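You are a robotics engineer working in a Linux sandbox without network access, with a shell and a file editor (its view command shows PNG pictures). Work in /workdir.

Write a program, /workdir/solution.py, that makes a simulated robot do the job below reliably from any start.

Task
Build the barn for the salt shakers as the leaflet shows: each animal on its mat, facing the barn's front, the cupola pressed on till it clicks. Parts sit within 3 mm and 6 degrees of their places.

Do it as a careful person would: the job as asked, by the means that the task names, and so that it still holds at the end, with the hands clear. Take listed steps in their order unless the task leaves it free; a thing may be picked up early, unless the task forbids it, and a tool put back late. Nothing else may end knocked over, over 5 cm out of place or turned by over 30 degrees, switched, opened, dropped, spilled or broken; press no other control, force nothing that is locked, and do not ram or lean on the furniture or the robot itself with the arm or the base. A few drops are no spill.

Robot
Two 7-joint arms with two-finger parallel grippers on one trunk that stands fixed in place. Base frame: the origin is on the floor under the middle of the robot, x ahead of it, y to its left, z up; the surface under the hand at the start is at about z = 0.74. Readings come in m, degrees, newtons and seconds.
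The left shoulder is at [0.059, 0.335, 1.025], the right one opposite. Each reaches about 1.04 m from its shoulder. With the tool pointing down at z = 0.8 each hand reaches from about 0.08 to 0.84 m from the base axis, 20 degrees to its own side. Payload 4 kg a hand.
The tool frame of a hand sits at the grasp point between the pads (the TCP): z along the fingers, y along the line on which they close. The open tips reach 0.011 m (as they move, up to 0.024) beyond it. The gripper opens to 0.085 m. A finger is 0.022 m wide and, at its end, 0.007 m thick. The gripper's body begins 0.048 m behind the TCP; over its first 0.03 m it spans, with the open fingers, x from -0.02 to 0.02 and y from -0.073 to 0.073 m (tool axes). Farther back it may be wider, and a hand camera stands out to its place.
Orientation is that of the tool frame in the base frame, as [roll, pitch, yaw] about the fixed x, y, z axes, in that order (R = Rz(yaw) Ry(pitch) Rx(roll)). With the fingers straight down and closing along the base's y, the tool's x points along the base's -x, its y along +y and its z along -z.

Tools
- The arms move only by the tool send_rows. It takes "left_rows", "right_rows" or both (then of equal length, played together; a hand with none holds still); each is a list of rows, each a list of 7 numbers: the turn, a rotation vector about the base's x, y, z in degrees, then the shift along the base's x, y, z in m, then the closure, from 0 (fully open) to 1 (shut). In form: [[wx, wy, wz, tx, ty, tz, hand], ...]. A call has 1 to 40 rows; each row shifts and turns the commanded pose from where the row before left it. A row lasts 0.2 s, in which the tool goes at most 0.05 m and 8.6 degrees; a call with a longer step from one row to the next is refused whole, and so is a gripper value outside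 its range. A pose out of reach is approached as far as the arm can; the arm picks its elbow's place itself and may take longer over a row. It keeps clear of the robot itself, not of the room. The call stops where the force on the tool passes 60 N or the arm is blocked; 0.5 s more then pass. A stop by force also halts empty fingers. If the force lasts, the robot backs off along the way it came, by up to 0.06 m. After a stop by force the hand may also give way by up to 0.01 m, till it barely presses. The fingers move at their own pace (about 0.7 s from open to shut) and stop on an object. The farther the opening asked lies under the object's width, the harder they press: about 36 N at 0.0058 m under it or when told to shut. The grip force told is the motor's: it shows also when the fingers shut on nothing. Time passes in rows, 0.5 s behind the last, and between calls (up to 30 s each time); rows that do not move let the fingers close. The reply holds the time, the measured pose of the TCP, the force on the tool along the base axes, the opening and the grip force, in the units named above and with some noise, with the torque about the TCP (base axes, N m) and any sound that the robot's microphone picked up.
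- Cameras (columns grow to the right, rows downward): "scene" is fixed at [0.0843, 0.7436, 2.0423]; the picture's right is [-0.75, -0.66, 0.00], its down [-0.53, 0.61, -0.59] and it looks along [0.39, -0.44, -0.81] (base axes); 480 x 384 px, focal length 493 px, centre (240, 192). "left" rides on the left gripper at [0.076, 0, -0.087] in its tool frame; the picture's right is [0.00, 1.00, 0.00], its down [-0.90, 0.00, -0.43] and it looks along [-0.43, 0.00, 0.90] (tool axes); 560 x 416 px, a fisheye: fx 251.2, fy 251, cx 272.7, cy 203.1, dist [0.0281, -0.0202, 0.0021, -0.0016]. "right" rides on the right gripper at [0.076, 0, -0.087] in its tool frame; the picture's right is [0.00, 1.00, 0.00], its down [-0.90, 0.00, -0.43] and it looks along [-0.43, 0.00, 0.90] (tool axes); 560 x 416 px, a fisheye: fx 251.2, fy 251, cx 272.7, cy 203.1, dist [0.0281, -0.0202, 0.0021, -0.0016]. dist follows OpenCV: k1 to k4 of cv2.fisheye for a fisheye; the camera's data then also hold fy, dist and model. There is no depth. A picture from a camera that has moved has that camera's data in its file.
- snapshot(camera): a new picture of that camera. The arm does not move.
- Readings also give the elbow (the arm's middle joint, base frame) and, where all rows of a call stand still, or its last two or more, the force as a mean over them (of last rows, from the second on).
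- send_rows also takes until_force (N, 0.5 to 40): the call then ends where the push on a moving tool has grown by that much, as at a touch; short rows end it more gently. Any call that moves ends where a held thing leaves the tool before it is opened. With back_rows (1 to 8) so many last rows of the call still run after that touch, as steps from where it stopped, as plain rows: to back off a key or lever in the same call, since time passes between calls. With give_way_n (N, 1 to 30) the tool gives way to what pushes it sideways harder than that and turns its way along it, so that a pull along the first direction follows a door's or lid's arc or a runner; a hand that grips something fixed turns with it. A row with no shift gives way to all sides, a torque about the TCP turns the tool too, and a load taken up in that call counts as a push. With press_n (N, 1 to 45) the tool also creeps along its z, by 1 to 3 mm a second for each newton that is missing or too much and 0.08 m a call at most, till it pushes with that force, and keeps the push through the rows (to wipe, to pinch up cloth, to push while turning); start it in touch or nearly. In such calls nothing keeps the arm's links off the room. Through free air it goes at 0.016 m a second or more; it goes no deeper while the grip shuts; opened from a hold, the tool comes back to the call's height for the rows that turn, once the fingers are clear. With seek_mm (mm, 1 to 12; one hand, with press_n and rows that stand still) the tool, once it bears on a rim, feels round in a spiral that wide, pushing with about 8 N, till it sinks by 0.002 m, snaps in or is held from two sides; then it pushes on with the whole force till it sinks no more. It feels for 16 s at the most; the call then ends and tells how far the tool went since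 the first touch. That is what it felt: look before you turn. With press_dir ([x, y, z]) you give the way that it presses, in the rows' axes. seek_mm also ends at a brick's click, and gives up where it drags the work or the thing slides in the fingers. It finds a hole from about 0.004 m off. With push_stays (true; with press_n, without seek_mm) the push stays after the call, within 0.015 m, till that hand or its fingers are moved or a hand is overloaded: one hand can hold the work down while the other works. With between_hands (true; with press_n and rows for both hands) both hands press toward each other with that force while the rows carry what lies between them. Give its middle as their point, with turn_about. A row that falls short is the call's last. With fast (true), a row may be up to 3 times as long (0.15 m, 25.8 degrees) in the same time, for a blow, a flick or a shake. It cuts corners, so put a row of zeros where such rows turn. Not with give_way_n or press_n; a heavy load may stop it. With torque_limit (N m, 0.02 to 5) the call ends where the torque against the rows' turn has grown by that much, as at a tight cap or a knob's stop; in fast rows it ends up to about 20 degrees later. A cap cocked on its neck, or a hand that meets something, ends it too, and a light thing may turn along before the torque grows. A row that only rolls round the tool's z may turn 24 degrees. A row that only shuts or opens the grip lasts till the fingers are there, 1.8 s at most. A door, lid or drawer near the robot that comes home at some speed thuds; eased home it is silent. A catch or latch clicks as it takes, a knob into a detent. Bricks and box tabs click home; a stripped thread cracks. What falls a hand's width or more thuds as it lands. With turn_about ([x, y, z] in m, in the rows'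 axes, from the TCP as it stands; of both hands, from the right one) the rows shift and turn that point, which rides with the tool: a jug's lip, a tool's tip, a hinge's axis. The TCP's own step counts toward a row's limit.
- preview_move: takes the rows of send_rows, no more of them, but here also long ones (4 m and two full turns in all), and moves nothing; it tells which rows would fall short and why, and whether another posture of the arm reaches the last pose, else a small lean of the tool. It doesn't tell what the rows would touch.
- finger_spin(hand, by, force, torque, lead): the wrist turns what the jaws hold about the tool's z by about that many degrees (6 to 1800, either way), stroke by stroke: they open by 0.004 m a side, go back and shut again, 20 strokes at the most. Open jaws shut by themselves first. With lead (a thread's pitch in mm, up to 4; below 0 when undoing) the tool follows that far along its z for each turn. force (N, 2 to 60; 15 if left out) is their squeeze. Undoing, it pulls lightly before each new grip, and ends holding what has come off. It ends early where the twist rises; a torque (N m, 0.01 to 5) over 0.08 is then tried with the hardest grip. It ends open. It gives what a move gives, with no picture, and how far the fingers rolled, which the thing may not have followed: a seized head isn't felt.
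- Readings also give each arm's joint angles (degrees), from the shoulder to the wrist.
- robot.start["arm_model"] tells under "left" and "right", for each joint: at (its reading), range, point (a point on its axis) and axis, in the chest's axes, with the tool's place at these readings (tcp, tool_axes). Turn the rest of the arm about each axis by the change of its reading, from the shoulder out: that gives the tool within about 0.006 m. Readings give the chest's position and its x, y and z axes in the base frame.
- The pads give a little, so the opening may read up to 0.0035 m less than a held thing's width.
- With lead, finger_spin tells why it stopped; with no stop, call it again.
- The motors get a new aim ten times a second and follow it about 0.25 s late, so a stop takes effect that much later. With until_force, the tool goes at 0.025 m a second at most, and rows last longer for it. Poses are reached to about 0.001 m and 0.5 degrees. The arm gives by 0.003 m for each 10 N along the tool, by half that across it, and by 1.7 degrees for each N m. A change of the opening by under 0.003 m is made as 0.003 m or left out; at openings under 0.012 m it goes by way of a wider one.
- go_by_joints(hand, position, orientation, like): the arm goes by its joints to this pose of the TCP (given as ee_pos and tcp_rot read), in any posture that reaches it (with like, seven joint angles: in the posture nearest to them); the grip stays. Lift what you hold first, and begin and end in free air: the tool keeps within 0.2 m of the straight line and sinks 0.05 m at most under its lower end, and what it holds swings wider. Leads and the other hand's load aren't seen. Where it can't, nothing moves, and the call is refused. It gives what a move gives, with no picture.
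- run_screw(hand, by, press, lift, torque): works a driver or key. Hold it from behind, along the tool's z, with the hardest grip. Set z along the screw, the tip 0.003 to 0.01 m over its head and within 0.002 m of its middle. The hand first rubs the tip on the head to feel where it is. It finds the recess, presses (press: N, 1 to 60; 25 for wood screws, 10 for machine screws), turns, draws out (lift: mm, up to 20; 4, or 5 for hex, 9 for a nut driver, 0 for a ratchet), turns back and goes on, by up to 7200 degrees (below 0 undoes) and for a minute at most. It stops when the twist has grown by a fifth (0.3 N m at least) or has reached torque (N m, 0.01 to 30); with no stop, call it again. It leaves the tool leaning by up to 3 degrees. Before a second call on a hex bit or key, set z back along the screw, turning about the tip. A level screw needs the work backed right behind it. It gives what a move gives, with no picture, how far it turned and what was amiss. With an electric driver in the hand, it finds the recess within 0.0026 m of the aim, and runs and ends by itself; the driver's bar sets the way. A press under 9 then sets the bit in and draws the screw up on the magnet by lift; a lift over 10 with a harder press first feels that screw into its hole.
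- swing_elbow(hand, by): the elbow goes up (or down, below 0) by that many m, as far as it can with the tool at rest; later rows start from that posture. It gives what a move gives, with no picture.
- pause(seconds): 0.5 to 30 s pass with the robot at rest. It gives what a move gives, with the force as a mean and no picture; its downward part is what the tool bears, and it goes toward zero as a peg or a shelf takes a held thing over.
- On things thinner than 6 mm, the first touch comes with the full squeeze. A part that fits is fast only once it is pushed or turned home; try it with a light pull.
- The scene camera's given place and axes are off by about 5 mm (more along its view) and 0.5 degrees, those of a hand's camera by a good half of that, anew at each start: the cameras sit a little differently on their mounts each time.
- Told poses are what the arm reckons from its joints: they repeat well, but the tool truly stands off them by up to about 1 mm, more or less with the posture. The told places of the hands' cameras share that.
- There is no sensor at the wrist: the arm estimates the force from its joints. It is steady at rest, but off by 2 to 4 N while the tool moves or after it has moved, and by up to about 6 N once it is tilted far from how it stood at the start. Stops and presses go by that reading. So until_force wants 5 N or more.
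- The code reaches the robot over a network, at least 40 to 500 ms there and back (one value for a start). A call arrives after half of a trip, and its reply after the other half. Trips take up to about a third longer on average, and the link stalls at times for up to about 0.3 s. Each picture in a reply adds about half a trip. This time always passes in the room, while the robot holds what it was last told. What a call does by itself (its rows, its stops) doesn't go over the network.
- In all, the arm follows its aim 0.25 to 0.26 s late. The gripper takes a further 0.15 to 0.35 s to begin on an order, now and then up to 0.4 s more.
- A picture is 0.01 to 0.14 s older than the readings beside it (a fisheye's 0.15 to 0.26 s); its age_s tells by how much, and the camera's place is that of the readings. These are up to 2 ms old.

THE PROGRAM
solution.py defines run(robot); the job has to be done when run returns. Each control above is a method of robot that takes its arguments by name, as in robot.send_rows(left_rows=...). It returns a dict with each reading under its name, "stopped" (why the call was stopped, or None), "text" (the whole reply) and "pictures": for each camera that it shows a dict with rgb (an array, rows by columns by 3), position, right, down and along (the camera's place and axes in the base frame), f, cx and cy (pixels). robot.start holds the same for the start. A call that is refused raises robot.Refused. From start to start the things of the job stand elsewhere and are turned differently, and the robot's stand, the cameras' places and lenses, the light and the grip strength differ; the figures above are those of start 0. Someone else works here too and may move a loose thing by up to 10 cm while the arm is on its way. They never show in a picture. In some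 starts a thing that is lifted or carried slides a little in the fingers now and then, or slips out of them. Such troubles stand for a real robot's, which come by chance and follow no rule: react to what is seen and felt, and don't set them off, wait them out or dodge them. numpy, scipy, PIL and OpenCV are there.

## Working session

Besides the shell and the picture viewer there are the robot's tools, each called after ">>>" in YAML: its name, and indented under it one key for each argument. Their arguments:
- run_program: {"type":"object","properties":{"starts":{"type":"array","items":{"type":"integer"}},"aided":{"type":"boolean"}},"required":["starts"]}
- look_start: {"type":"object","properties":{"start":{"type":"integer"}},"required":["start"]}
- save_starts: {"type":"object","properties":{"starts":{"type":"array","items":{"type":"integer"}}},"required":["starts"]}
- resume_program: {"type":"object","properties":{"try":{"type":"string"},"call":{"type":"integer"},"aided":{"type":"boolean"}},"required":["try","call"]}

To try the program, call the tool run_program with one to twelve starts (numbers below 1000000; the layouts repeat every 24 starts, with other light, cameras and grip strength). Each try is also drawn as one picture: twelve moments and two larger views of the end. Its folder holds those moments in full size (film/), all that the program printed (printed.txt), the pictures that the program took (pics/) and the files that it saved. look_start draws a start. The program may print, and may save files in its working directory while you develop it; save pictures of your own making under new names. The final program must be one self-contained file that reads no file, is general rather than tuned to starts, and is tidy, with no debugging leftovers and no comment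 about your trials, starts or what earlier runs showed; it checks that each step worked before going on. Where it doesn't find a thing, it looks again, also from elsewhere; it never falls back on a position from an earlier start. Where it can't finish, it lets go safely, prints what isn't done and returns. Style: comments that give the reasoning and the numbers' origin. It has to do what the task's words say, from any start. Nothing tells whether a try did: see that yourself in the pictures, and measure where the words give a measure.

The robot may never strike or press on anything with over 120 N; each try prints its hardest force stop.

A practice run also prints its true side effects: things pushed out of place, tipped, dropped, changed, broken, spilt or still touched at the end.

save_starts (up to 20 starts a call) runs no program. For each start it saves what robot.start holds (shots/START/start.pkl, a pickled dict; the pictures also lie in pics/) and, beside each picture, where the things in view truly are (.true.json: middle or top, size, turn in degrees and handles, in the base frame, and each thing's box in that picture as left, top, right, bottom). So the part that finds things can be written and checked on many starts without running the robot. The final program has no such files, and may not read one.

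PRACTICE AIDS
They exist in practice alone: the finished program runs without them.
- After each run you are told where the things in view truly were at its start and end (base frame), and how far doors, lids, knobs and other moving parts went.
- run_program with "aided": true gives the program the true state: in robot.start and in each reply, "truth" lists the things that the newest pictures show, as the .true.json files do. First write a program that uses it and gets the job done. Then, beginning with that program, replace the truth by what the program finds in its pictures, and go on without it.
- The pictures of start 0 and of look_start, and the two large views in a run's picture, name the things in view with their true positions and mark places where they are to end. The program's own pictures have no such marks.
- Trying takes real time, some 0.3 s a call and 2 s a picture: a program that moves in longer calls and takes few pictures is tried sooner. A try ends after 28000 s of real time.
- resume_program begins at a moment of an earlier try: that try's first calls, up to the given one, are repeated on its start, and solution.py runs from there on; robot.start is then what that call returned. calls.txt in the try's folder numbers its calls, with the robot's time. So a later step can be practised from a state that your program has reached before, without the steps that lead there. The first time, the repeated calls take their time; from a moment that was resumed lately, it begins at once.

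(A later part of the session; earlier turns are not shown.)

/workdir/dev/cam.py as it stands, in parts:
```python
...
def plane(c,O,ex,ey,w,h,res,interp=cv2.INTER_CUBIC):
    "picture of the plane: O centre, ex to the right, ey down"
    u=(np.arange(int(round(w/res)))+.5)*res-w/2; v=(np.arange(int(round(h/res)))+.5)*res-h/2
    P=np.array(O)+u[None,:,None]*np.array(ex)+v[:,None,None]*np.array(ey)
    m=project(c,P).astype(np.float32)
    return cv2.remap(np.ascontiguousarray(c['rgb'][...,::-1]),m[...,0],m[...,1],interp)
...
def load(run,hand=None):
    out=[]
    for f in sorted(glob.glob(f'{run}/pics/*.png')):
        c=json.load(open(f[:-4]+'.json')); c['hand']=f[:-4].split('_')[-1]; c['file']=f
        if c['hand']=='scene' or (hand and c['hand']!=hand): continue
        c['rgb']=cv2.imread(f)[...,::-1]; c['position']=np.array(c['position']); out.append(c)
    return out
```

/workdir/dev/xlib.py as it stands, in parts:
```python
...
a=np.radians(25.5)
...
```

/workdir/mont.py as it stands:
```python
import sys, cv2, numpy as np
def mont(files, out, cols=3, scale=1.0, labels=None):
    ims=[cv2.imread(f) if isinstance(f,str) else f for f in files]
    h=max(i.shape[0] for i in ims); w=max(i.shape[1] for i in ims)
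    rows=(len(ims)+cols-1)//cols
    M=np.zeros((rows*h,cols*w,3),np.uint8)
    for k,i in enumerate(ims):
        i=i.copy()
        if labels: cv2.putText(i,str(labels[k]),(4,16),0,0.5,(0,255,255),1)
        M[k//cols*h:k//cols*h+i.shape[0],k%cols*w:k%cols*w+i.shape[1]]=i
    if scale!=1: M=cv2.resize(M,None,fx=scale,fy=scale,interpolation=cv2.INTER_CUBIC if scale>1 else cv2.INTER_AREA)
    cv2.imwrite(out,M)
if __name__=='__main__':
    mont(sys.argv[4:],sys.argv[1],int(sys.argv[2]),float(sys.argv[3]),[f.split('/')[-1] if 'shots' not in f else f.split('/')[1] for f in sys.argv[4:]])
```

>>> run_program:
  starts: [12,13,14,15,16,17,18,19,20,21,22,23]
  aided: true

```text
start 12: the program ran to its end; ended at 29 s after 19 calls; force stops 0; side effects: none; picture: runs/009_start12/film.png
truly, at the start (base frame, m): barn base middle [0.776, 0.067, 0.75], turned -5.0 degrees; back wall middle [0.706, 0.394, 0.796], turned -90.0 degrees; end wall middle [0.606, 0.449, 0.8], turned -90.0 degrees; end wall middle [0.606, 0.339, 0.8], turned -90.0 degrees; stall divider middle [0.556, 0.449, 0.776], turned -90.0 degrees; stall divider middle [0.556, 0.339, 0.776], turned -90.0 degrees; stall gate middle [0.506, 0.492, 0.765], turned -90.0 degrees; stall gate middle [0.506, 0.394, 0.765], turned -90.0 degrees; stall gate middle [0.506, 0.296, 0.765], turned -90.0 degrees; barn gable middle [0.656, 0.394, 0.805], turned -90.0 degrees; loft rail middle [0.456, 0.394, 0.762], turned -90.0 degrees; loft floor middle [0.533, -0.24, 0.76], turned -91.0 degrees; barn roof middle [0.787, -0.188, 0.819], turned 76.0 degrees; weather vane middle [0.409, 0.298, 0.745], turned -151.0 degrees; farm cow shaker middle [0.549, -0.011, 0.77], turned 74.0 degrees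; farm pig shaker middle [0.452, 0.078, 0.759], turned 119.0 degrees
truly, at the end (base frame, m): barn base middle [0.776, 0.067, 0.75], turned -5.0 degrees; back wall middle [0.706, 0.394, 0.796], turned -90.0 degrees; end wall middle [0.606, 0.449, 0.8], turned -90.0 degrees; end wall middle [0.606, 0.339, 0.8], turned -90.0 degrees; stall divider middle [0.556, 0.449, 0.776], turned -90.0 degrees; stall divider middle [0.556, 0.339, 0.776], turned -90.0 degrees; stall gate middle [0.506, 0.492, 0.765], turned -90.0 degrees; stall gate middle [0.506, 0.394, 0.765], turned -90.0 degrees; stall gate middle [0.506, 0.296, 0.765], turned -90.0 degrees; barn gable middle [0.656, 0.394, 0.805], turned -90.0 degrees; loft rail middle [0.456, 0.394, 0.762], turned -90.0 degrees; loft floor middle [0.533, -0.24, 0.76], turned -91.0 degrees; barn roof middle [0.787, -0.188, 0.819], turned 76.0 degrees; weather vane middle [0.409, 0.298, 0.745], turned -151.0 degrees; farm cow shaker middle [0.549, -0.011, 0.77], turned 74.0 degrees; farm pig shaker middle [0.452, 0.078, 0.759], turned 119.0 degrees

start 13: the program ran to its end; ended at 29 s after 19 calls; force stops 0; side effects: none; picture: runs/009_start13/film.png
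truly, at the start (base frame, m): barn base middle [0.69, 0.061, 0.75], turned -176.0 degrees; back wall middle [0.662, 0.433, 0.796], turned -91.0 degrees; end wall middle [0.562, 0.489, 0.8], turned -91.0 degrees; end wall middle [0.561, 0.379, 0.8], turned -91.0 degrees; stall divider middle [0.512, 0.489, 0.776], turned -91.0 degrees; stall divider middle [0.511, 0.379, 0.776], turned -91.0 degrees; stall gate middle [0.463, 0.533, 0.765], turned -91.0 degrees; stall gate middle [0.462, 0.435, 0.765], turned -91.0 degrees; stall gate middle [0.461, 0.337, 0.765], turned -91.0 degrees; barn gable middle [0.612, 0.433, 0.805], turned -91.0 degrees; loft rail middle [0.412, 0.435, 0.762], turned -91.0 degrees; loft floor middle [0.527, -0.357, 0.76], turned 90.0 degrees; barn roof middle [0.792, -0.31, 0.819], turned 164.0 degrees; weather vane middle [0.469, 0.113, 0.745], turned 26.0 degrees; farm cow shaker middle [0.423, 0.043, 0.77], turned -88.0 degrees; farm pig shaker middle [0.504, 0.188, 0.759], turned -69.0 degrees
truly, at the end (base frame, m): barn base middle [0.69, 0.061, 0.75], turned -176.0 degrees; back wall middle [0.662, 0.433, 0.796], turned -91.0 degrees; end wall middle [0.562, 0.489, 0.8], turned -91.0 degrees; end wall middle [0.561, 0.379, 0.8], turned -91.0 degrees; stall divider middle [0.512, 0.489, 0.776], turned -91.0 degrees; stall divider middle [0.511, 0.379, 0.776], turned -91.0 degrees; stall gate middle [0.463, 0.533, 0.765], turned -91.0 degrees; stall gate middle [0.462, 0.435, 0.765], turned -91.0 degrees; stall gate middle [0.461, 0.337, 0.765], turned -91.0 degrees; barn gable middle [0.612, 0.433, 0.805], turned -91.0 degrees; loft rail middle [0.412, 0.435, 0.762], turned -91.0 degrees; loft floor middle [0.527, -0.357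, 0.76], turned 90.0 degrees; barn roof middle [0.792, -0.31, 0.819], turned 164.0 degrees; weather vane middle [0.469, 0.113, 0.745], turned 26.0 degrees; farm cow shaker middle [0.423, 0.043, 0.77], turned -88.0 degrees; farm pig shaker middle [0.504, 0.188, 0.759], turned -69.0 degrees

start 14: the program ran to its end; ended at 27 s after 19 calls; force stops 0; side effects: none; picture: runs/009_start14/film.png
truly, at the start (base frame, m): barn base middle [0.746, -0.06, 0.75], turned -9.0 degrees; back wall middle [0.732, 0.311, 0.796], turned -86.0 degrees; end wall middle [0.628, 0.359, 0.8], turned -86.0 degrees; end wall middle [0.636, 0.249, 0.8], turned -86.0 degrees; stall divider middle [0.578, 0.355, 0.776], turned -86.0 degrees; stall divider middle [0.586, 0.246, 0.776], turned -86.0 degrees; stall gate middle [0.525, 0.395, 0.765], turned -86.0 degrees; stall gate middle [0.532, 0.297, 0.765], turned -86.0 degrees; stall gate middle [0.539, 0.199, 0.765], turned -86.0 degrees; barn gable middle [0.682, 0.308, 0.805], turned -86.0 degrees; loft rail middle [0.482, 0.294, 0.762], turned -86.0 degrees; loft floor middle [0.61, -0.357, 0.76], turned -85.0 degrees; barn roof middle [0.898, -0.276, 0.819], turned 179.0 degrees; weather vane middle [0.51, 0.061, 0.745], turned 174.0 degrees; farm cow shaker middle [0.61, 0.076, 0.77], turned -64.0 degrees; farm pig shaker middle [0.482, -0.005, 0.759], turned -104.0 degrees
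truly, at the end (base frame, m): barn base middle [0.746, -0.06, 0.75], turned -9.0 degrees; back wall middle [0.732, 0.311, 0.796], turned -86.0 degrees; end wall middle [0.628, 0.359, 0.8], turned -86.0 degrees; end wall middle [0.636, 0.249, 0.8], turned -86.0 degrees; stall divider middle [0.578, 0.355, 0.776], turned -86.0 degrees; stall divider middle [0.586, 0.246, 0.776], turned -86.0 degrees; stall gate middle [0.525, 0.395, 0.765], turned -86.0 degrees; stall gate middle [0.532, 0.297, 0.765], turned -86.0 degrees; stall gate middle [0.539, 0.199, 0.765], turned -86.0 degrees; barn gable middle [0.682, 0.308, 0.805], turned -86.0 degrees; loft rail middle [0.482, 0.294, 0.762], turned -86.0 degrees; loft floor middle [0.61, -0.357, 0.76], turned -85.0 degrees; barn roof middle [0.898, -0.276, 0.819], turned 179.0 degrees; weather vane middle [0.51, 0.061, 0.745], turned 174.0 degrees; farm cow shaker middle [0.61, 0.076, 0.77], turned -64.0 degrees; farm pig shaker middle [0.482, -0.005, 0.759], turned -104.0 degrees
right [ 0.45 -0.38  1.04] [0. 0. 0.] err [-1.5 -0.4 -0.3] [ 0.3 -0.2  0. ] q [-58.1, 40.9, -92.0, 92.3, 40.7, 89.3, 145.1] F [-0.9, 0.3, 0.3] t 16.2

start 15: the program ran to its end; ended at 26 s after 19 calls; force stops 0; side effects: none; picture: runs/009_start15/film.png
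truly, at the start (base frame, m): barn base middle [0.56, -0.045, 0.75], turned -84.0 degrees; back wall middle [0.662, 0.27, 0.796], turned -96.0 degrees; end wall middle [0.568, 0.335, 0.8], turned -96.0 degrees; end wall middle [0.557, 0.225, 0.8], turned -96.0 degrees; stall divider middle [0.519, 0.34, 0.776], turned -96.0 degrees; stall divider middle [0.507, 0.231, 0.776], turned -96.0 degrees; stall gate middle [0.473, 0.388, 0.765], turned -96.0 degrees; stall gate middle [0.463, 0.291, 0.765], turned -96.0 degrees; stall gate middle [0.453, 0.193, 0.765], turned -96.0 degrees; barn gable middle [0.612, 0.275, 0.805], turned -96.0 degrees; loft rail middle [0.413, 0.296, 0.762], turned -96.0 degrees; loft floor middle [0.49, -0.392, 0.76], turned 87.0 degrees; barn roof middle [0.707, -0.353, 0.819], turned 77.0 degrees; weather vane middle [0.712, -0.127, 0.745], turned -17.0 degrees; farm cow shaker middle [0.38, -0.107, 0.77], turned 61.0 degrees; farm pig shaker middle [0.445, 0.085, 0.759], turned 6.0 degrees
truly, at the end (base frame, m): barn base middle [0.56, -0.045, 0.75], turned -84.0 degrees; back wall middle [0.662, 0.27, 0.796], turned -96.0 degrees; end wall middle [0.568, 0.335, 0.8], turned -96.0 degrees; end wall middle [0.557, 0.225, 0.8], turned -96.0 degrees; stall divider middle [0.519, 0.34, 0.776], turned -96.0 degrees; stall divider middle [0.507, 0.231, 0.776], turned -96.0 degrees; stall gate middle [0.473, 0.388, 0.765], turned -96.0 degrees; stall gate middle [0.463, 0.291, 0.765], turned -96.0 degrees; stall gate middle [0.453, 0.193, 0.765], turned -96.0 degrees; barn gable middle [0.612, 0.275, 0.805], turned -96.0 degrees; loft rail middle [0.413, 0.296, 0.762], turned -96.0 degrees; loft floor middle [0.49, -0.392, 0.76],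 turned 87.0 degrees; barn roof middle [0.707, -0.353, 0.819], turned 77.0 degrees; weather vane middle [0.712, -0.127, 0.745], turned -17.0 degrees; farm cow shaker middle [0.38, -0.107, 0.77], turned 61.0 degrees; farm pig shaker middle [0.445, 0.085, 0.759], turned 6.0 degrees

start 16: the program ran to its end; ended at 30 s after 19 calls; force stops 0; side effects: none; picture: runs/009_start16/film.png
truly, at the start (base frame, m): barn base middle [0.498, 0.05, 0.75], turned -91.0 degrees; back wall middle [0.615, 0.369, 0.796], turned -94.0 degrees; end wall middle [0.519, 0.431, 0.8], turned -94.0 degrees; end wall middle [0.512, 0.321, 0.8], turned -94.0 degrees; stall divider middle [0.47, 0.435, 0.776], turned -94.0 degrees; stall divider middle [0.462, 0.325, 0.776], turned -94.0 degrees; stall gate middle [0.423, 0.481, 0.765], turned -94.0 degrees; stall gate middle [0.416, 0.383, 0.765], turned -94.0 degrees; stall gate middle [0.409, 0.285, 0.765], turned -94.0 degrees; barn gable middle [0.566, 0.373, 0.805], turned -94.0 degrees; loft rail middle [0.366, 0.387, 0.762], turned -94.0 degrees; loft floor middle [0.432, -0.362, 0.76], turned 87.0 degrees; barn roof middle [0.628, -0.228, 0.819], turned -44.0 degrees; weather vane middle [0.622, 0.026, 0.745], turned 53.0 degrees; farm cow shaker middle [0.345, 0.053, 0.77], turned 82.0 degrees; farm pig shaker middle [0.365, 0.138, 0.759], turned 125.0 degrees
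truly, at the end (base frame, m): barn base middle [0.498, 0.05, 0.75], turned -91.0 degrees; back wall middle [0.615, 0.369, 0.796], turned -94.0 degrees; end wall middle [0.519, 0.431, 0.8], turned -94.0 degrees; end wall middle [0.512, 0.321, 0.8], turned -94.0 degrees; stall divider middle [0.47, 0.435, 0.776], turned -94.0 degrees; stall divider middle [0.462, 0.325, 0.776], turned -94.0 degrees; stall gate middle [0.423, 0.481, 0.765], turned -94.0 degrees; stall gate middle [0.416, 0.383, 0.765], turned -94.0 degrees; stall gate middle [0.409, 0.285, 0.765], turned -94.0 degrees; barn gable middle [0.566, 0.373, 0.805], turned -94.0 degrees; loft rail middle [0.366, 0.387, 0.762], turned -94.0 degrees; loft floor middle [0.432, -0.362, 0.76], turned 87.0 degrees; barn roof middle [0.628, -0.228, 0.819], turned -44.0 degrees; weather vane middle [0.622, 0.026, 0.745], turned 53.0 degrees; farm cow shaker middle [0.345, 0.053, 0.77], turned 82.0 degrees; farm pig shaker middle [0.365, 0.138, 0.759], turned 125.0 degrees

start 17: the program ran to its end; ended at 25 s after 19 calls; force stops 0; side effects: none; picture: runs/009_start17/film.png
truly, at the start (base frame, m): barn base middle [0.688, -0.127, 0.75], turned -176.0 degrees; back wall middle [0.673, 0.256, 0.796], turned -94.0 degrees; end wall middle [0.577, 0.317, 0.8], turned -94.0 degrees; end wall middle [0.57, 0.208, 0.8], turned -94.0 degrees; stall divider middle [0.527, 0.321, 0.776], turned -94.0 degrees; stall divider middle [0.52, 0.211, 0.776], turned -94.0 degrees; stall gate middle [0.48, 0.367, 0.765], turned -94.0 degrees; stall gate middle [0.474, 0.269, 0.765], turned -94.0 degrees; stall gate middle [0.467, 0.171, 0.765], turned -94.0 degrees; barn gable middle [0.623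, 0.259, 0.805], turned -94.0 degrees; loft rail middle [0.424, 0.273, 0.762], turned -94.0 degrees; loft floor middle [0.525, -0.45, 0.76], turned -90.0 degrees; barn roof middle [0.79, -0.342, 0.819], turned -94.0 degrees; weather vane middle [0.409, -0.149, 0.745], turned 94.0 degrees; farm cow shaker middle [0.563, 0.038, 0.77], turned 32.0 degrees; farm pig shaker middle [0.482, -0.003, 0.759], turned -89.0 degrees
truly, at the end (base frame, m): barn base middle [0.688, -0.127, 0.75], turned -176.0 degrees; back wall middle [0.673, 0.256, 0.796], turned -94.0 degrees; end wall middle [0.577, 0.317, 0.8], turned -94.0 degrees; end wall middle [0.57, 0.208, 0.8], turned -94.0 degrees; stall divider middle [0.527, 0.321, 0.776], turned -94.0 degrees; stall divider middle [0.52, 0.211, 0.776], turned -94.0 degrees; stall gate middle [0.48, 0.367, 0.765], turned -94.0 degrees; stall gate middle [0.474, 0.269, 0.765], turned -94.0 degrees; stall gate middle [0.467, 0.171, 0.765], turned -94.0 degrees; barn gable middle [0.623, 0.259, 0.805], turned -94.0 degrees; loft rail middle [0.424, 0.273, 0.762], turned -94.0 degrees; loft floor middle [0.525, -0.45, 0.76], turned -90.0 degrees; barn roof middle [0.79, -0.342, 0.819], turned -94.0 degrees; weather vane middle [0.409, -0.149, 0.745], turned 94.0 degrees; farm cow shaker middle [0.563, 0.038, 0.77], turned 32.0 degrees; farm pig shaker middle [0.482, -0.003, 0.759], turned -89.0 degrees

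start 18: the program ran to its end; ended at 26 s after 19 calls; force stops 0; side effects: none; picture: runs/009_start18/film.png
truly, at the start (base frame, m): barn base middle [0.739, -0.158, 0.75], turned -16.0 degrees; back wall middle [0.683, 0.226, 0.796], turned -87.0 degrees; end wall middle [0.581, 0.276, 0.8], turned -87.0 degrees; end wall middle [0.586, 0.166, 0.8], turned -87.0 degrees; stall divider middle [0.531, 0.274, 0.776], turned -87.0 degrees; stall divider middle [0.536, 0.164, 0.776], turned -87.0 degrees; stall gate middle [0.479, 0.315, 0.765], turned -87.0 degrees; stall gate middle [0.484, 0.217, 0.765], turned -87.0 degrees; stall gate middle [0.488, 0.119, 0.765], turned -87.0 degrees; barn gable middle [0.634, 0.224, 0.805], turned -87.0 degrees; loft rail middle [0.434, 0.214, 0.762], turned -87.0 degrees; loft floor middle [0.489, -0.397, 0.76], turned -89.0 degrees; barn roof middle [0.695, -0.401, 0.819], turned -35.0 degrees; weather vane middle [0.353, 0.219, 0.745], turned 2.0 degrees; farm cow shaker middle [0.52, -0.064, 0.77], turned -30.0 degrees; farm pig shaker middle [0.445, -0.04, 0.759], turned -87.0 degrees
truly, at the end (base frame, m): barn base middle [0.739, -0.158, 0.75], turned -16.0 degrees; back wall middle [0.683, 0.226, 0.796], turned -87.0 degrees; end wall middle [0.581, 0.276, 0.8], turned -87.0 degrees; end wall middle [0.586, 0.166, 0.8], turned -87.0 degrees; stall divider middle [0.531, 0.274, 0.776], turned -87.0 degrees; stall divider middle [0.536, 0.164, 0.776], turned -87.0 degrees; stall gate middle [0.479, 0.315, 0.765], turned -87.0 degrees; stall gate middle [0.484, 0.217, 0.765], turned -87.0 degrees; stall gate middle [0.488, 0.119, 0.765], turned -87.0 degrees; barn gable middle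 [0.634, 0.224, 0.805], turned -87.0 degrees; loft rail middle [0.434, 0.214, 0.762], turned -87.0 degrees; loft floor middle [0.489, -0.397, 0.76], turned -89.0 degrees; barn roof middle [0.695, -0.401, 0.819], turned -35.0 degrees; weather vane middle [0.353, 0.219, 0.745], turned 2.0 degrees; farm cow shaker middle [0.52, -0.064, 0.77], turned -30.0 degrees; farm pig shaker middle [0.445, -0.04, 0.759], turned -87.0 degrees

start 19: the program ran to its end; ended at 27 s after 19 calls; force stops 0; side effects: none; picture: runs/009_start19/film.png
truly, at the start (base frame, m): barn base middle [0.816, -0.071, 0.75], turned 77.0 degrees; back wall middle [0.761, 0.27, 0.796], turned -116.0 degrees; end wall middle [0.695, 0.362, 0.8], turned -116.0 degrees; end wall middle [0.647, 0.263, 0.8], turned -116.0 degrees; stall divider middle [0.649, 0.384, 0.776], turned -116.0 degrees; stall divider middle [0.602, 0.285, 0.776], turned -116.0 degrees; stall gate middle [0.623, 0.444, 0.765], turned -116.0 degrees; stall gate middle [0.581, 0.356, 0.765], turned -116.0 degrees; stall gate middle [0.538, 0.267, 0.765], turned -116.0 degrees; barn gable middle [0.716, 0.291, 0.805], turned -116.0 degrees; loft rail middle [0.535, 0.377, 0.762], turned -116.0 degrees; loft floor middle [0.594, -0.362, 0.76], turned -87.0 degrees; barn roof middle [0.77, -0.386, 0.819], turned -84.0 degrees; weather vane middle [0.636, 0.069, 0.745], turned 95.0 degrees; farm cow shaker middle [0.462, 0.001, 0.77], turned -87.0 degrees; farm pig shaker middle [0.505, 0.079, 0.759], turned -18.0 degrees
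truly, at the end (base frame, m): barn base middle [0.816, -0.071, 0.75], turned 77.0 degrees; back wall middle [0.761, 0.27, 0.796], turned -116.0 degrees; end wall middle [0.695, 0.362, 0.8], turned -116.0 degrees; end wall middle [0.647, 0.263, 0.8], turned -116.0 degrees; stall divider middle [0.649, 0.384, 0.776], turned -116.0 degrees; stall divider middle [0.602, 0.285, 0.776], turned -116.0 degrees; stall gate middle [0.623, 0.444, 0.765], turned -116.0 degrees; stall gate middle [0.581, 0.356, 0.765], turned -116.0 degrees; stall gate middle [0.538, 0.267, 0.765], turned -116.0 degrees; barn gable middle [0.716, 0.291, 0.805], turned -116.0 degrees; loft rail middle [0.535, 0.377, 0.762], turned -116.0 degrees; loft floor middle [0.594, -0.362, 0.76], turned -87.0 degrees; barn roof middle [0.77, -0.386, 0.819], turned -84.0 degrees; weather vane middle [0.636, 0.069, 0.745], turned 95.0 degrees; farm cow shaker middle [0.462, 0.001, 0.77], turned -87.0 degrees; farm pig shaker middle [0.505, 0.079, 0.759], turned -18.0 degrees

start 20: the program ran to its end; ended at 25 s after 19 calls; force stops 0; side effects: none; picture: runs/009_start20/film.png
truly, at the start (base frame, m): barn base middle [0.703, -0.052, 0.75], turned -1.0 degrees; back wall middle [0.66, 0.273, 0.796], turned -99.0 degrees; end wall middle [0.571, 0.344, 0.8], turned -99.0 degrees; end wall middle [0.553, 0.235, 0.8], turned -99.0 degrees; stall divider middle [0.521, 0.352, 0.776], turned -99.0 degrees; stall divider middle [0.503, 0.243, 0.776], turned -99.0 degrees; stall gate middle [0.479, 0.402, 0.765], turned -99.0 degrees; stall gate middle [0.463, 0.306, 0.765], turned -99.0 degrees; stall gate middle [0.447, 0.209, 0.765], turned -99.0 degrees; barn gable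 middle [0.611, 0.281, 0.805], turned -99.0 degrees; loft rail middle [0.414, 0.314, 0.762], turned -99.0 degrees; loft floor middle [0.554, -0.293, 0.76], turned -98.0 degrees; barn roof middle [0.779, -0.387, 0.819], turned -67.0 degrees; weather vane middle [0.734, 0.085, 0.745], turned -42.0 degrees; farm cow shaker middle [0.504, -0.008, 0.77], turned -94.0 degrees; farm pig shaker middle [0.464, 0.093, 0.759], turned -77.0 degrees
truly, at the end (base frame, m): barn base middle [0.703, -0.052, 0.75], turned -1.0 degrees; back wall middle [0.66, 0.273, 0.796], turned -99.0 degrees; end wall middle [0.571, 0.344, 0.8], turned -99.0 degrees; end wall middle [0.553, 0.235, 0.8], turned -99.0 degrees; stall divider middle [0.521, 0.352, 0.776], turned -99.0 degrees; stall divider middle [0.503, 0.243, 0.776], turned -99.0 degrees; stall gate middle [0.479, 0.402, 0.765], turned -99.0 degrees; stall gate middle [0.463, 0.306, 0.765], turned -99.0 degrees; stall gate middle [0.447, 0.209, 0.765], turned -99.0 degrees; barn gable middle [0.611, 0.281, 0.805], turned -99.0 degrees; loft rail middle [0.414, 0.314, 0.762], turned -99.0 degrees; loft floor middle [0.554, -0.293, 0.76], turned -98.0 degrees; barn roof middle [0.779, -0.387, 0.819], turned -67.0 degrees; weather vane middle [0.734, 0.085, 0.745], turned -42.0 degrees; farm cow shaker middle [0.504, -0.008, 0.77], turned -94.0 degrees; farm pig shaker middle [0.464, 0.093, 0.759], turned -77.0 degrees

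start 21: the program ran to its end; ended at 31 s after 19 calls; force stops 0; side effects: none; picture: runs/009_start21/film.png
truly, at the start (base frame, m): barn base middle [0.621, -0.02, 0.75], turned -13.0 degrees; back wall middle [0.554, 0.332, 0.796], turned -92.0 degrees; end wall middle [0.456, 0.39, 0.8], turned -92.0 degrees; end wall middle [0.453, 0.28, 0.8], turned -92.0 degrees; stall divider middle [0.406, 0.391, 0.776], turned -92.0 degrees; stall divider middle [0.403, 0.281, 0.776], turned -92.0 degrees; stall gate middle [0.357, 0.436, 0.765], turned -92.0 degrees; stall gate middle [0.354, 0.338, 0.765], turned -92.0 degrees; stall gate middle [0.352, 0.24, 0.765], turned -92.0 degrees; barn gable middle [0.504, 0.334, 0.805], turned -92.0 degrees; loft rail middle [0.304, 0.339, 0.762], turned -92.0 degrees; loft floor middle [0.451, -0.389, 0.76], turned -91.0 degrees; barn roof middle [0.644, -0.357, 0.819], turned 81.0 degrees; weather vane middle [0.321, 0.028, 0.745], turned 72.0 degrees; farm cow shaker middle [0.443, 0.153, 0.77], turned -34.0 degrees; farm pig shaker middle [0.394, 0.074, 0.759], turned 7.0 degrees
truly, at the end (base frame, m): barn base middle [0.621, -0.02, 0.75], turned -13.0 degrees; back wall middle [0.554, 0.332, 0.796], turned -92.0 degrees; end wall middle [0.456, 0.39, 0.8], turned -92.0 degrees; end wall middle [0.453, 0.28, 0.8], turned -92.0 degrees; stall divider middle [0.403, 0.281, 0.776], turned -92.0 degrees; stall gate middle [0.352, 0.24, 0.765], turned -92.0 degrees; barn gable middle [0.504, 0.334, 0.805], turned -92.0 degrees; loft rail middle [0.304, 0.339, 0.762], turned -92.0 degrees; loft floor middle [0.451, -0.389, 0.76], turned -91.0 degrees; barn roof middle [0.644, -0.357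, 0.819], turned 81.0 degrees; weather vane middle [0.321, 0.028, 0.745], turned 72.0 degrees; farm cow shaker middle [0.443, 0.153, 0.77], turned -34.0 degrees; farm pig shaker middle [0.394, 0.074, 0.759], turned 7.0 degrees; farm rabbit shaker middle [0.303, -0.33, 0.776], turned -61.0 degrees; farm hen shaker middle [0.314, -0.232, 0.771], turned -32.0 degrees; farm owl shaker middle [0.417, -0.059, 0.774], turned -31.0 degrees

start 22: the program ran to its end; ended at 28 s after 19 calls; force stops 0; side effects: none; picture: runs/009_start22/film.png
truly, at the start (base frame, m): barn base middle [0.572, -0.08, 0.75], turned -97.0 degrees; back wall middle [0.65, 0.245, 0.796], turned -90.0 degrees; end wall middle [0.55, 0.3, 0.8], turned -90.0 degrees; end wall middle [0.55, 0.19, 0.8], turned -90.0 degrees; stall divider middle [0.5, 0.3, 0.776], turned -90.0 degrees; stall divider middle [0.5, 0.19, 0.776], turned -90.0 degrees; stall gate middle [0.45, 0.343, 0.765], turned -90.0 degrees; stall gate middle [0.45, 0.245, 0.765], turned -90.0 degrees; stall gate middle [0.45, 0.147, 0.765], turned -90.0 degrees; barn gable middle [0.6, 0.245, 0.805], turned -90.0 degrees; loft rail middle [0.4, 0.245, 0.762], turned -90.0 degrees; loft floor middle [0.543, -0.423, 0.76], turned -68.0 degrees; barn roof middle [0.85, -0.192, 0.819], turned 122.0 degrees; weather vane middle [0.485, 0.454, 0.745], turned 81.0 degrees; farm cow shaker middle [0.387, -0.099, 0.77], turned -76.0 degrees; farm pig shaker middle [0.428, 0.042, 0.759], turned 0.0 degrees
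truly, at the end (base frame, m): barn base middle [0.572, -0.08, 0.75], turned -97.0 degrees; back wall middle [0.65, 0.245, 0.796], turned -90.0 degrees; end wall middle [0.55, 0.3, 0.8], turned -90.0 degrees; end wall middle [0.55, 0.19, 0.8], turned -90.0 degrees; stall divider middle [0.5, 0.3, 0.776], turned -90.0 degrees; stall divider middle [0.5, 0.19, 0.776], turned -90.0 degrees; stall gate middle [0.45, 0.343, 0.765], turned -90.0 degrees; stall gate middle [0.45, 0.245, 0.765], turned -90.0 degrees; stall gate middle [0.45, 0.147, 0.765], turned -90.0 degrees; barn gable middle [0.6, 0.245, 0.805], turned -90.0 degrees; loft rail middle [0.4, 0.245, 0.762], turned -90.0 degrees; loft floor middle [0.543, -0.423, 0.76], turned -68.0 degrees; barn roof middle [0.85, -0.192, 0.819], turned 122.0 degrees; weather vane middle [0.485, 0.454, 0.745], turned 81.0 degrees; farm cow shaker middle [0.387, -0.099, 0.77], turned -76.0 degrees; farm pig shaker middle [0.428, 0.042, 0.759], turned 0.0 degrees

start 23: the program ran to its end; ended at 25 s after 19 calls; force stops 0; side effects: none; picture: runs/009_start23/film.png
truly, at the start (base frame, m): barn base middle [0.839, -0.134, 0.75], turned 180.0 degrees; back wall middle [0.71, 0.213, 0.796], turned -96.0 degrees; end wall middle [0.617, 0.278, 0.8], turned -96.0 degrees; end wall middle [0.605, 0.169, 0.8], turned -96.0 degrees; stall divider middle [0.567, 0.283, 0.776], turned -96.0 degrees; stall divider middle [0.555, 0.174, 0.776], turned -96.0 degrees; stall gate middle [0.522, 0.332, 0.765], turned -96.0 degrees; stall gate middle [0.511, 0.234, 0.765], turned -96.0 degrees; stall gate middle [0.501, 0.137, 0.765], turned -96.0 degrees; barn gable middle [0.66, 0.218, 0.805],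 turned -96.0 degrees; loft rail middle [0.462, 0.239, 0.762], turned -96.0 degrees; loft floor middle [0.601, -0.443, 0.76], turned -84.0 degrees; barn roof middle [0.892, -0.408, 0.819], turned 122.0 degrees; weather vane middle [0.61, -0.109, 0.745], turned 99.0 degrees; farm cow shaker middle [0.48, -0.065, 0.77], turned -171.0 degrees; farm pig shaker middle [0.568, -0.026, 0.759], turned 59.0 degrees
truly, at the end (base frame, m): barn base middle [0.839, -0.134, 0.75], turned 180.0 degrees; back wall middle [0.71, 0.213, 0.796], turned -96.0 degrees; end wall middle [0.617, 0.278, 0.8], turned -96.0 degrees; end wall middle [0.605, 0.169, 0.8], turned -96.0 degrees; stall divider middle [0.567, 0.283, 0.776], turned -96.0 degrees; stall divider middle [0.555, 0.174, 0.776], turned -96.0 degrees; stall gate middle [0.522, 0.332, 0.765], turned -96.0 degrees; stall gate middle [0.511, 0.234, 0.765], turned -96.0 degrees; stall gate middle [0.501, 0.137, 0.765], turned -96.0 degrees; barn gable middle [0.66, 0.218, 0.805], turned -96.0 degrees; loft rail middle [0.462, 0.239, 0.762], turned -96.0 degrees; loft floor middle [0.601, -0.443, 0.76], turned -84.0 degrees; barn roof middle [0.892, -0.408, 0.819], turned 122.0 degrees; weather vane middle [0.61, -0.109, 0.745], turned 99.0 degrees; farm cow shaker middle [0.48, -0.065, 0.77], turned -171.0 degrees; farm pig shaker middle [0.568, -0.026, 0.759], turned 59.0 degrees
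```

```bash
cd /workdir
cat > dev/data.py <<'E'
import pickle,glob
def survey(n): return pickle.load(open(glob.glob(f'/workdir/runs/00[89]_start{n}/shots.pkl')[0],'rb'))
E
cat > t.py <<'E'
import pickle,cv2,numpy as np,sys
sys.path.insert(0,'dev')
from cam import *
from data import *
from mont import mont
ims=[]
for n in range(24):
    c=survey(n)[7]
    im=c['rgb'][::-1,::-1,::-1][40:330,80:480].copy()
    im=np.clip(im*(200/np.percentile(im,90)),0,255).astype(np.uint8)
    ims.append(im)
mont(ims,'v/a.png',5,1.0,list(range(24)))
E
python3 t.py
```

```text
(no output)
```

View /workdir/v/a.png

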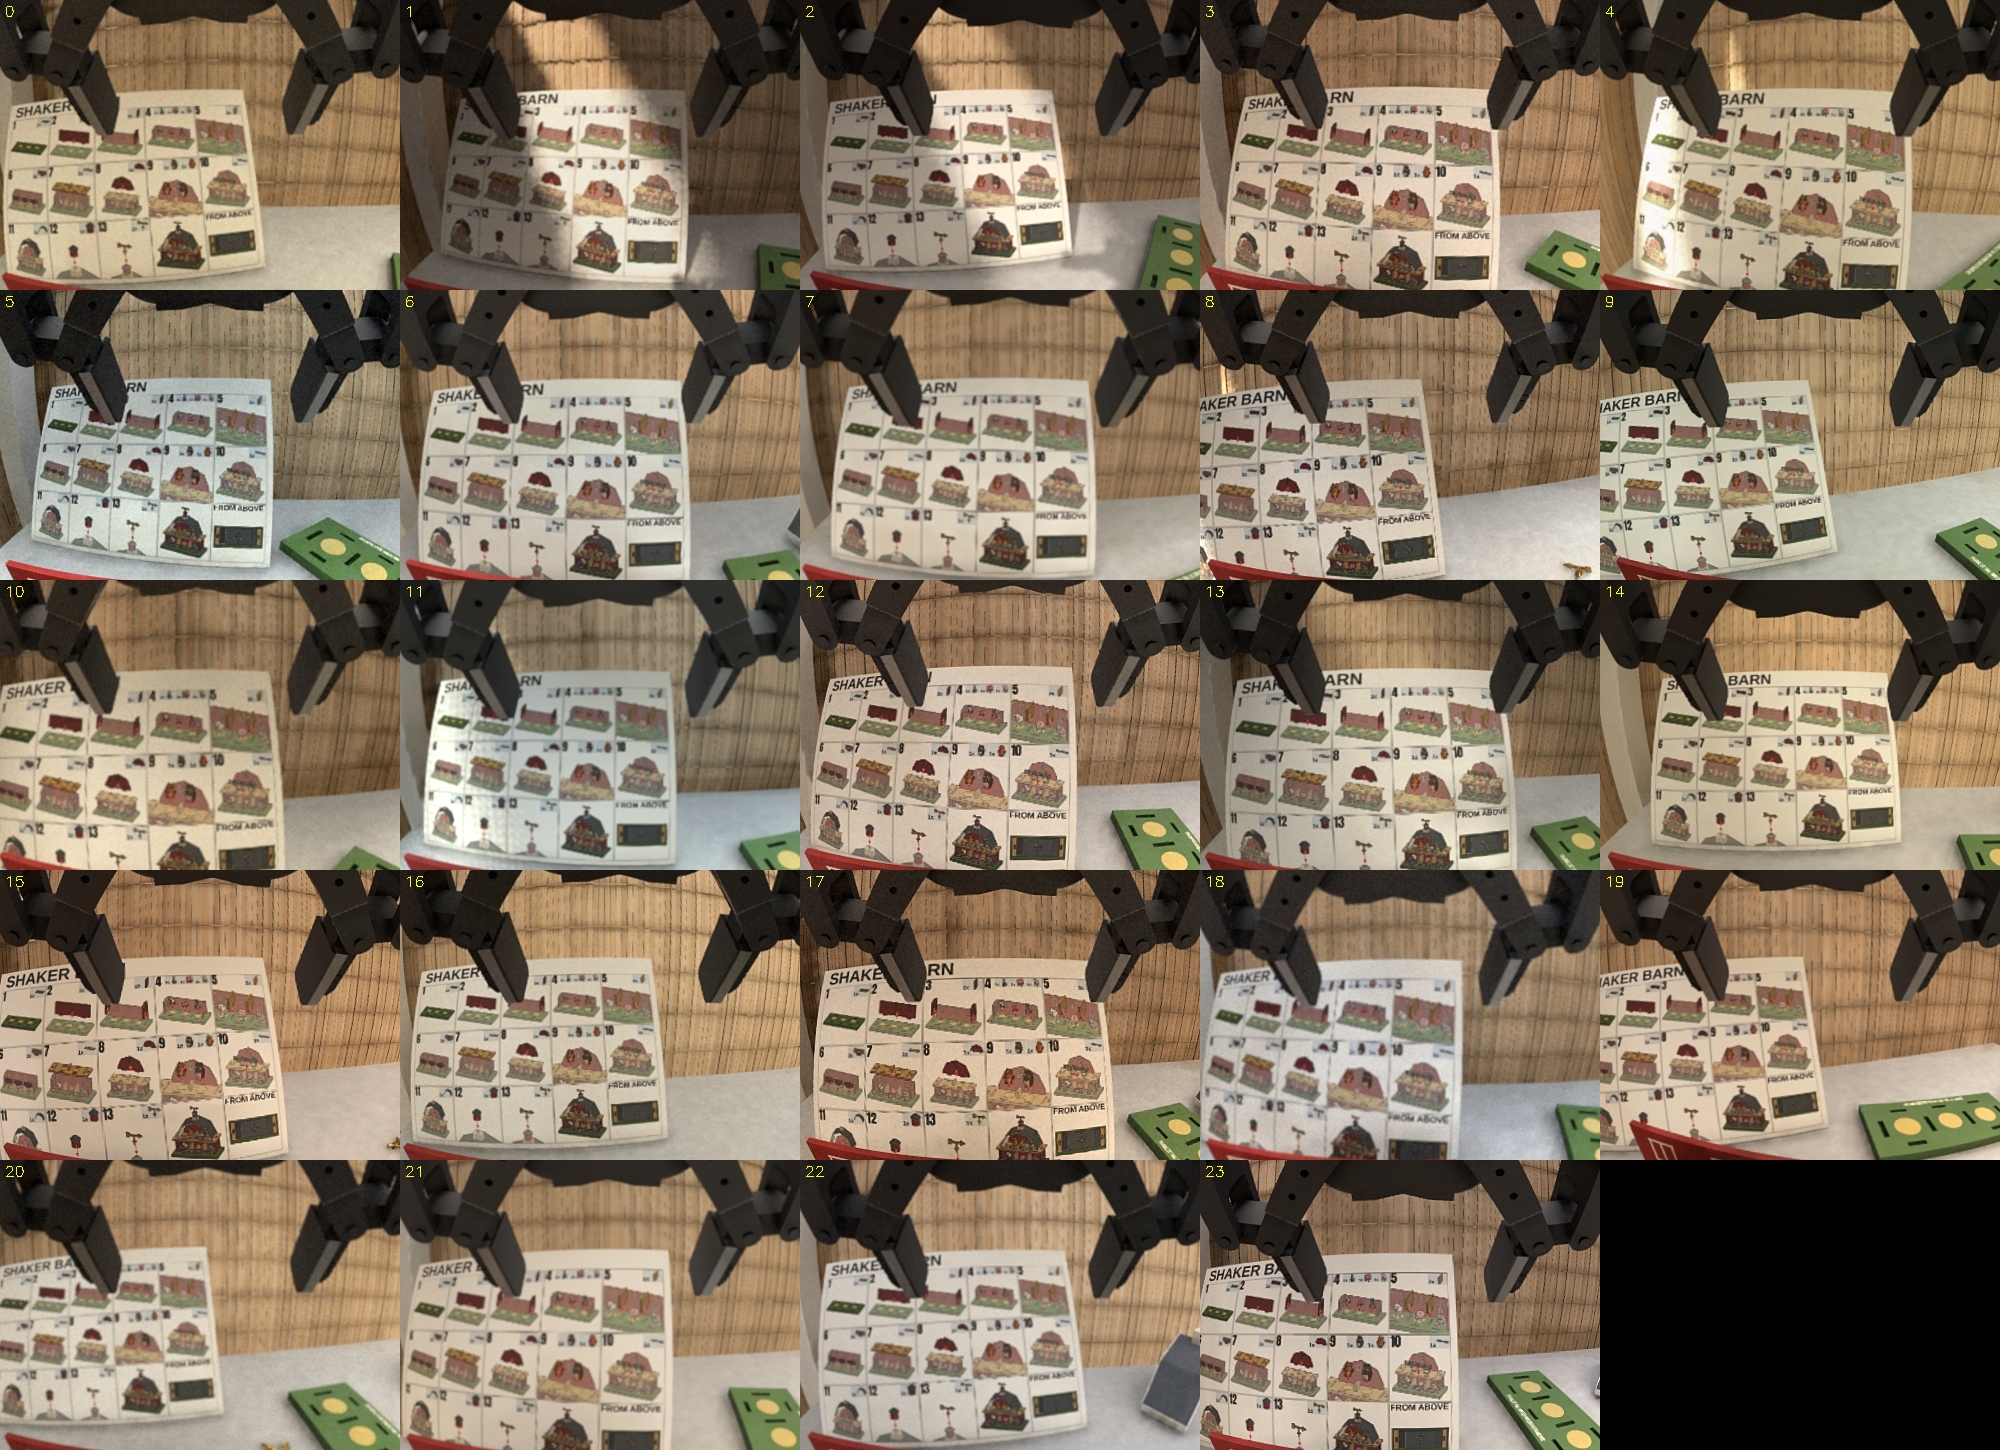

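```bash
cd /workdir && cat > t.py <<'E'
import pickle,cv2,numpy as np,sys
sys.path.insert(0,'dev')
from cam import *
from data import *
from mont import mont
def rect(c):
    return plane(c,np.array(c['position'])+np.array(c['along'])*0.3-np.array(c['down'])*0.05,-np.array(c['right']),-np.array(c['down']),0.6,0.45,0.0005)
ref=rect(survey(12)[7]); s=cv2.SIFT_create(); m=np.zeros(ref.shape[:2],np.uint8)
cv2.imwrite('v/c.png',ref)
k0,d0=s.detectAndCompute(ref,None)
ims=[]
for n in range(24):
    im=rect(survey(n)[7]); im=np.clip(im*(200/np.percentile(im,90)),0,255).astype(np.uint8)
    k,d=s.detectAndCompute(im,None)
    g=[a for a,b in cv2.BFMatcher().knnMatch(d,d0,k=2) if a.distance<0.8*b.distance and k0[a.trainIdx].pt[1]>380 and 150<k0[a.trainIdx].pt[0]<780]
    H,_=cv2.findHomography(np.float32([k[a.queryIdx].pt for a in g]),np.float32([k0[a.trainIdx].pt for a in g]),cv2.RANSAC,3)
    w=cv2.warpPerspective(im,H,ref.shape[1::-1],flags=cv2.INTER_CUBIC)
    ims.append(w[370:760,380:760])
mont(ims,'v/a.png',6,0.85,list(range(24)))
S=survey(2)
mont([c['rgb'][...,::-1].copy() for c in S[:7]]+[survey(1)[i]['rgb'][...,::-1].copy() for i in (1,4)],'v/b.png',3,1.0,[c['tag'] for c in S[:7]]+['1','1'])
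E
python3 t.py
```

```text
(no output)
```

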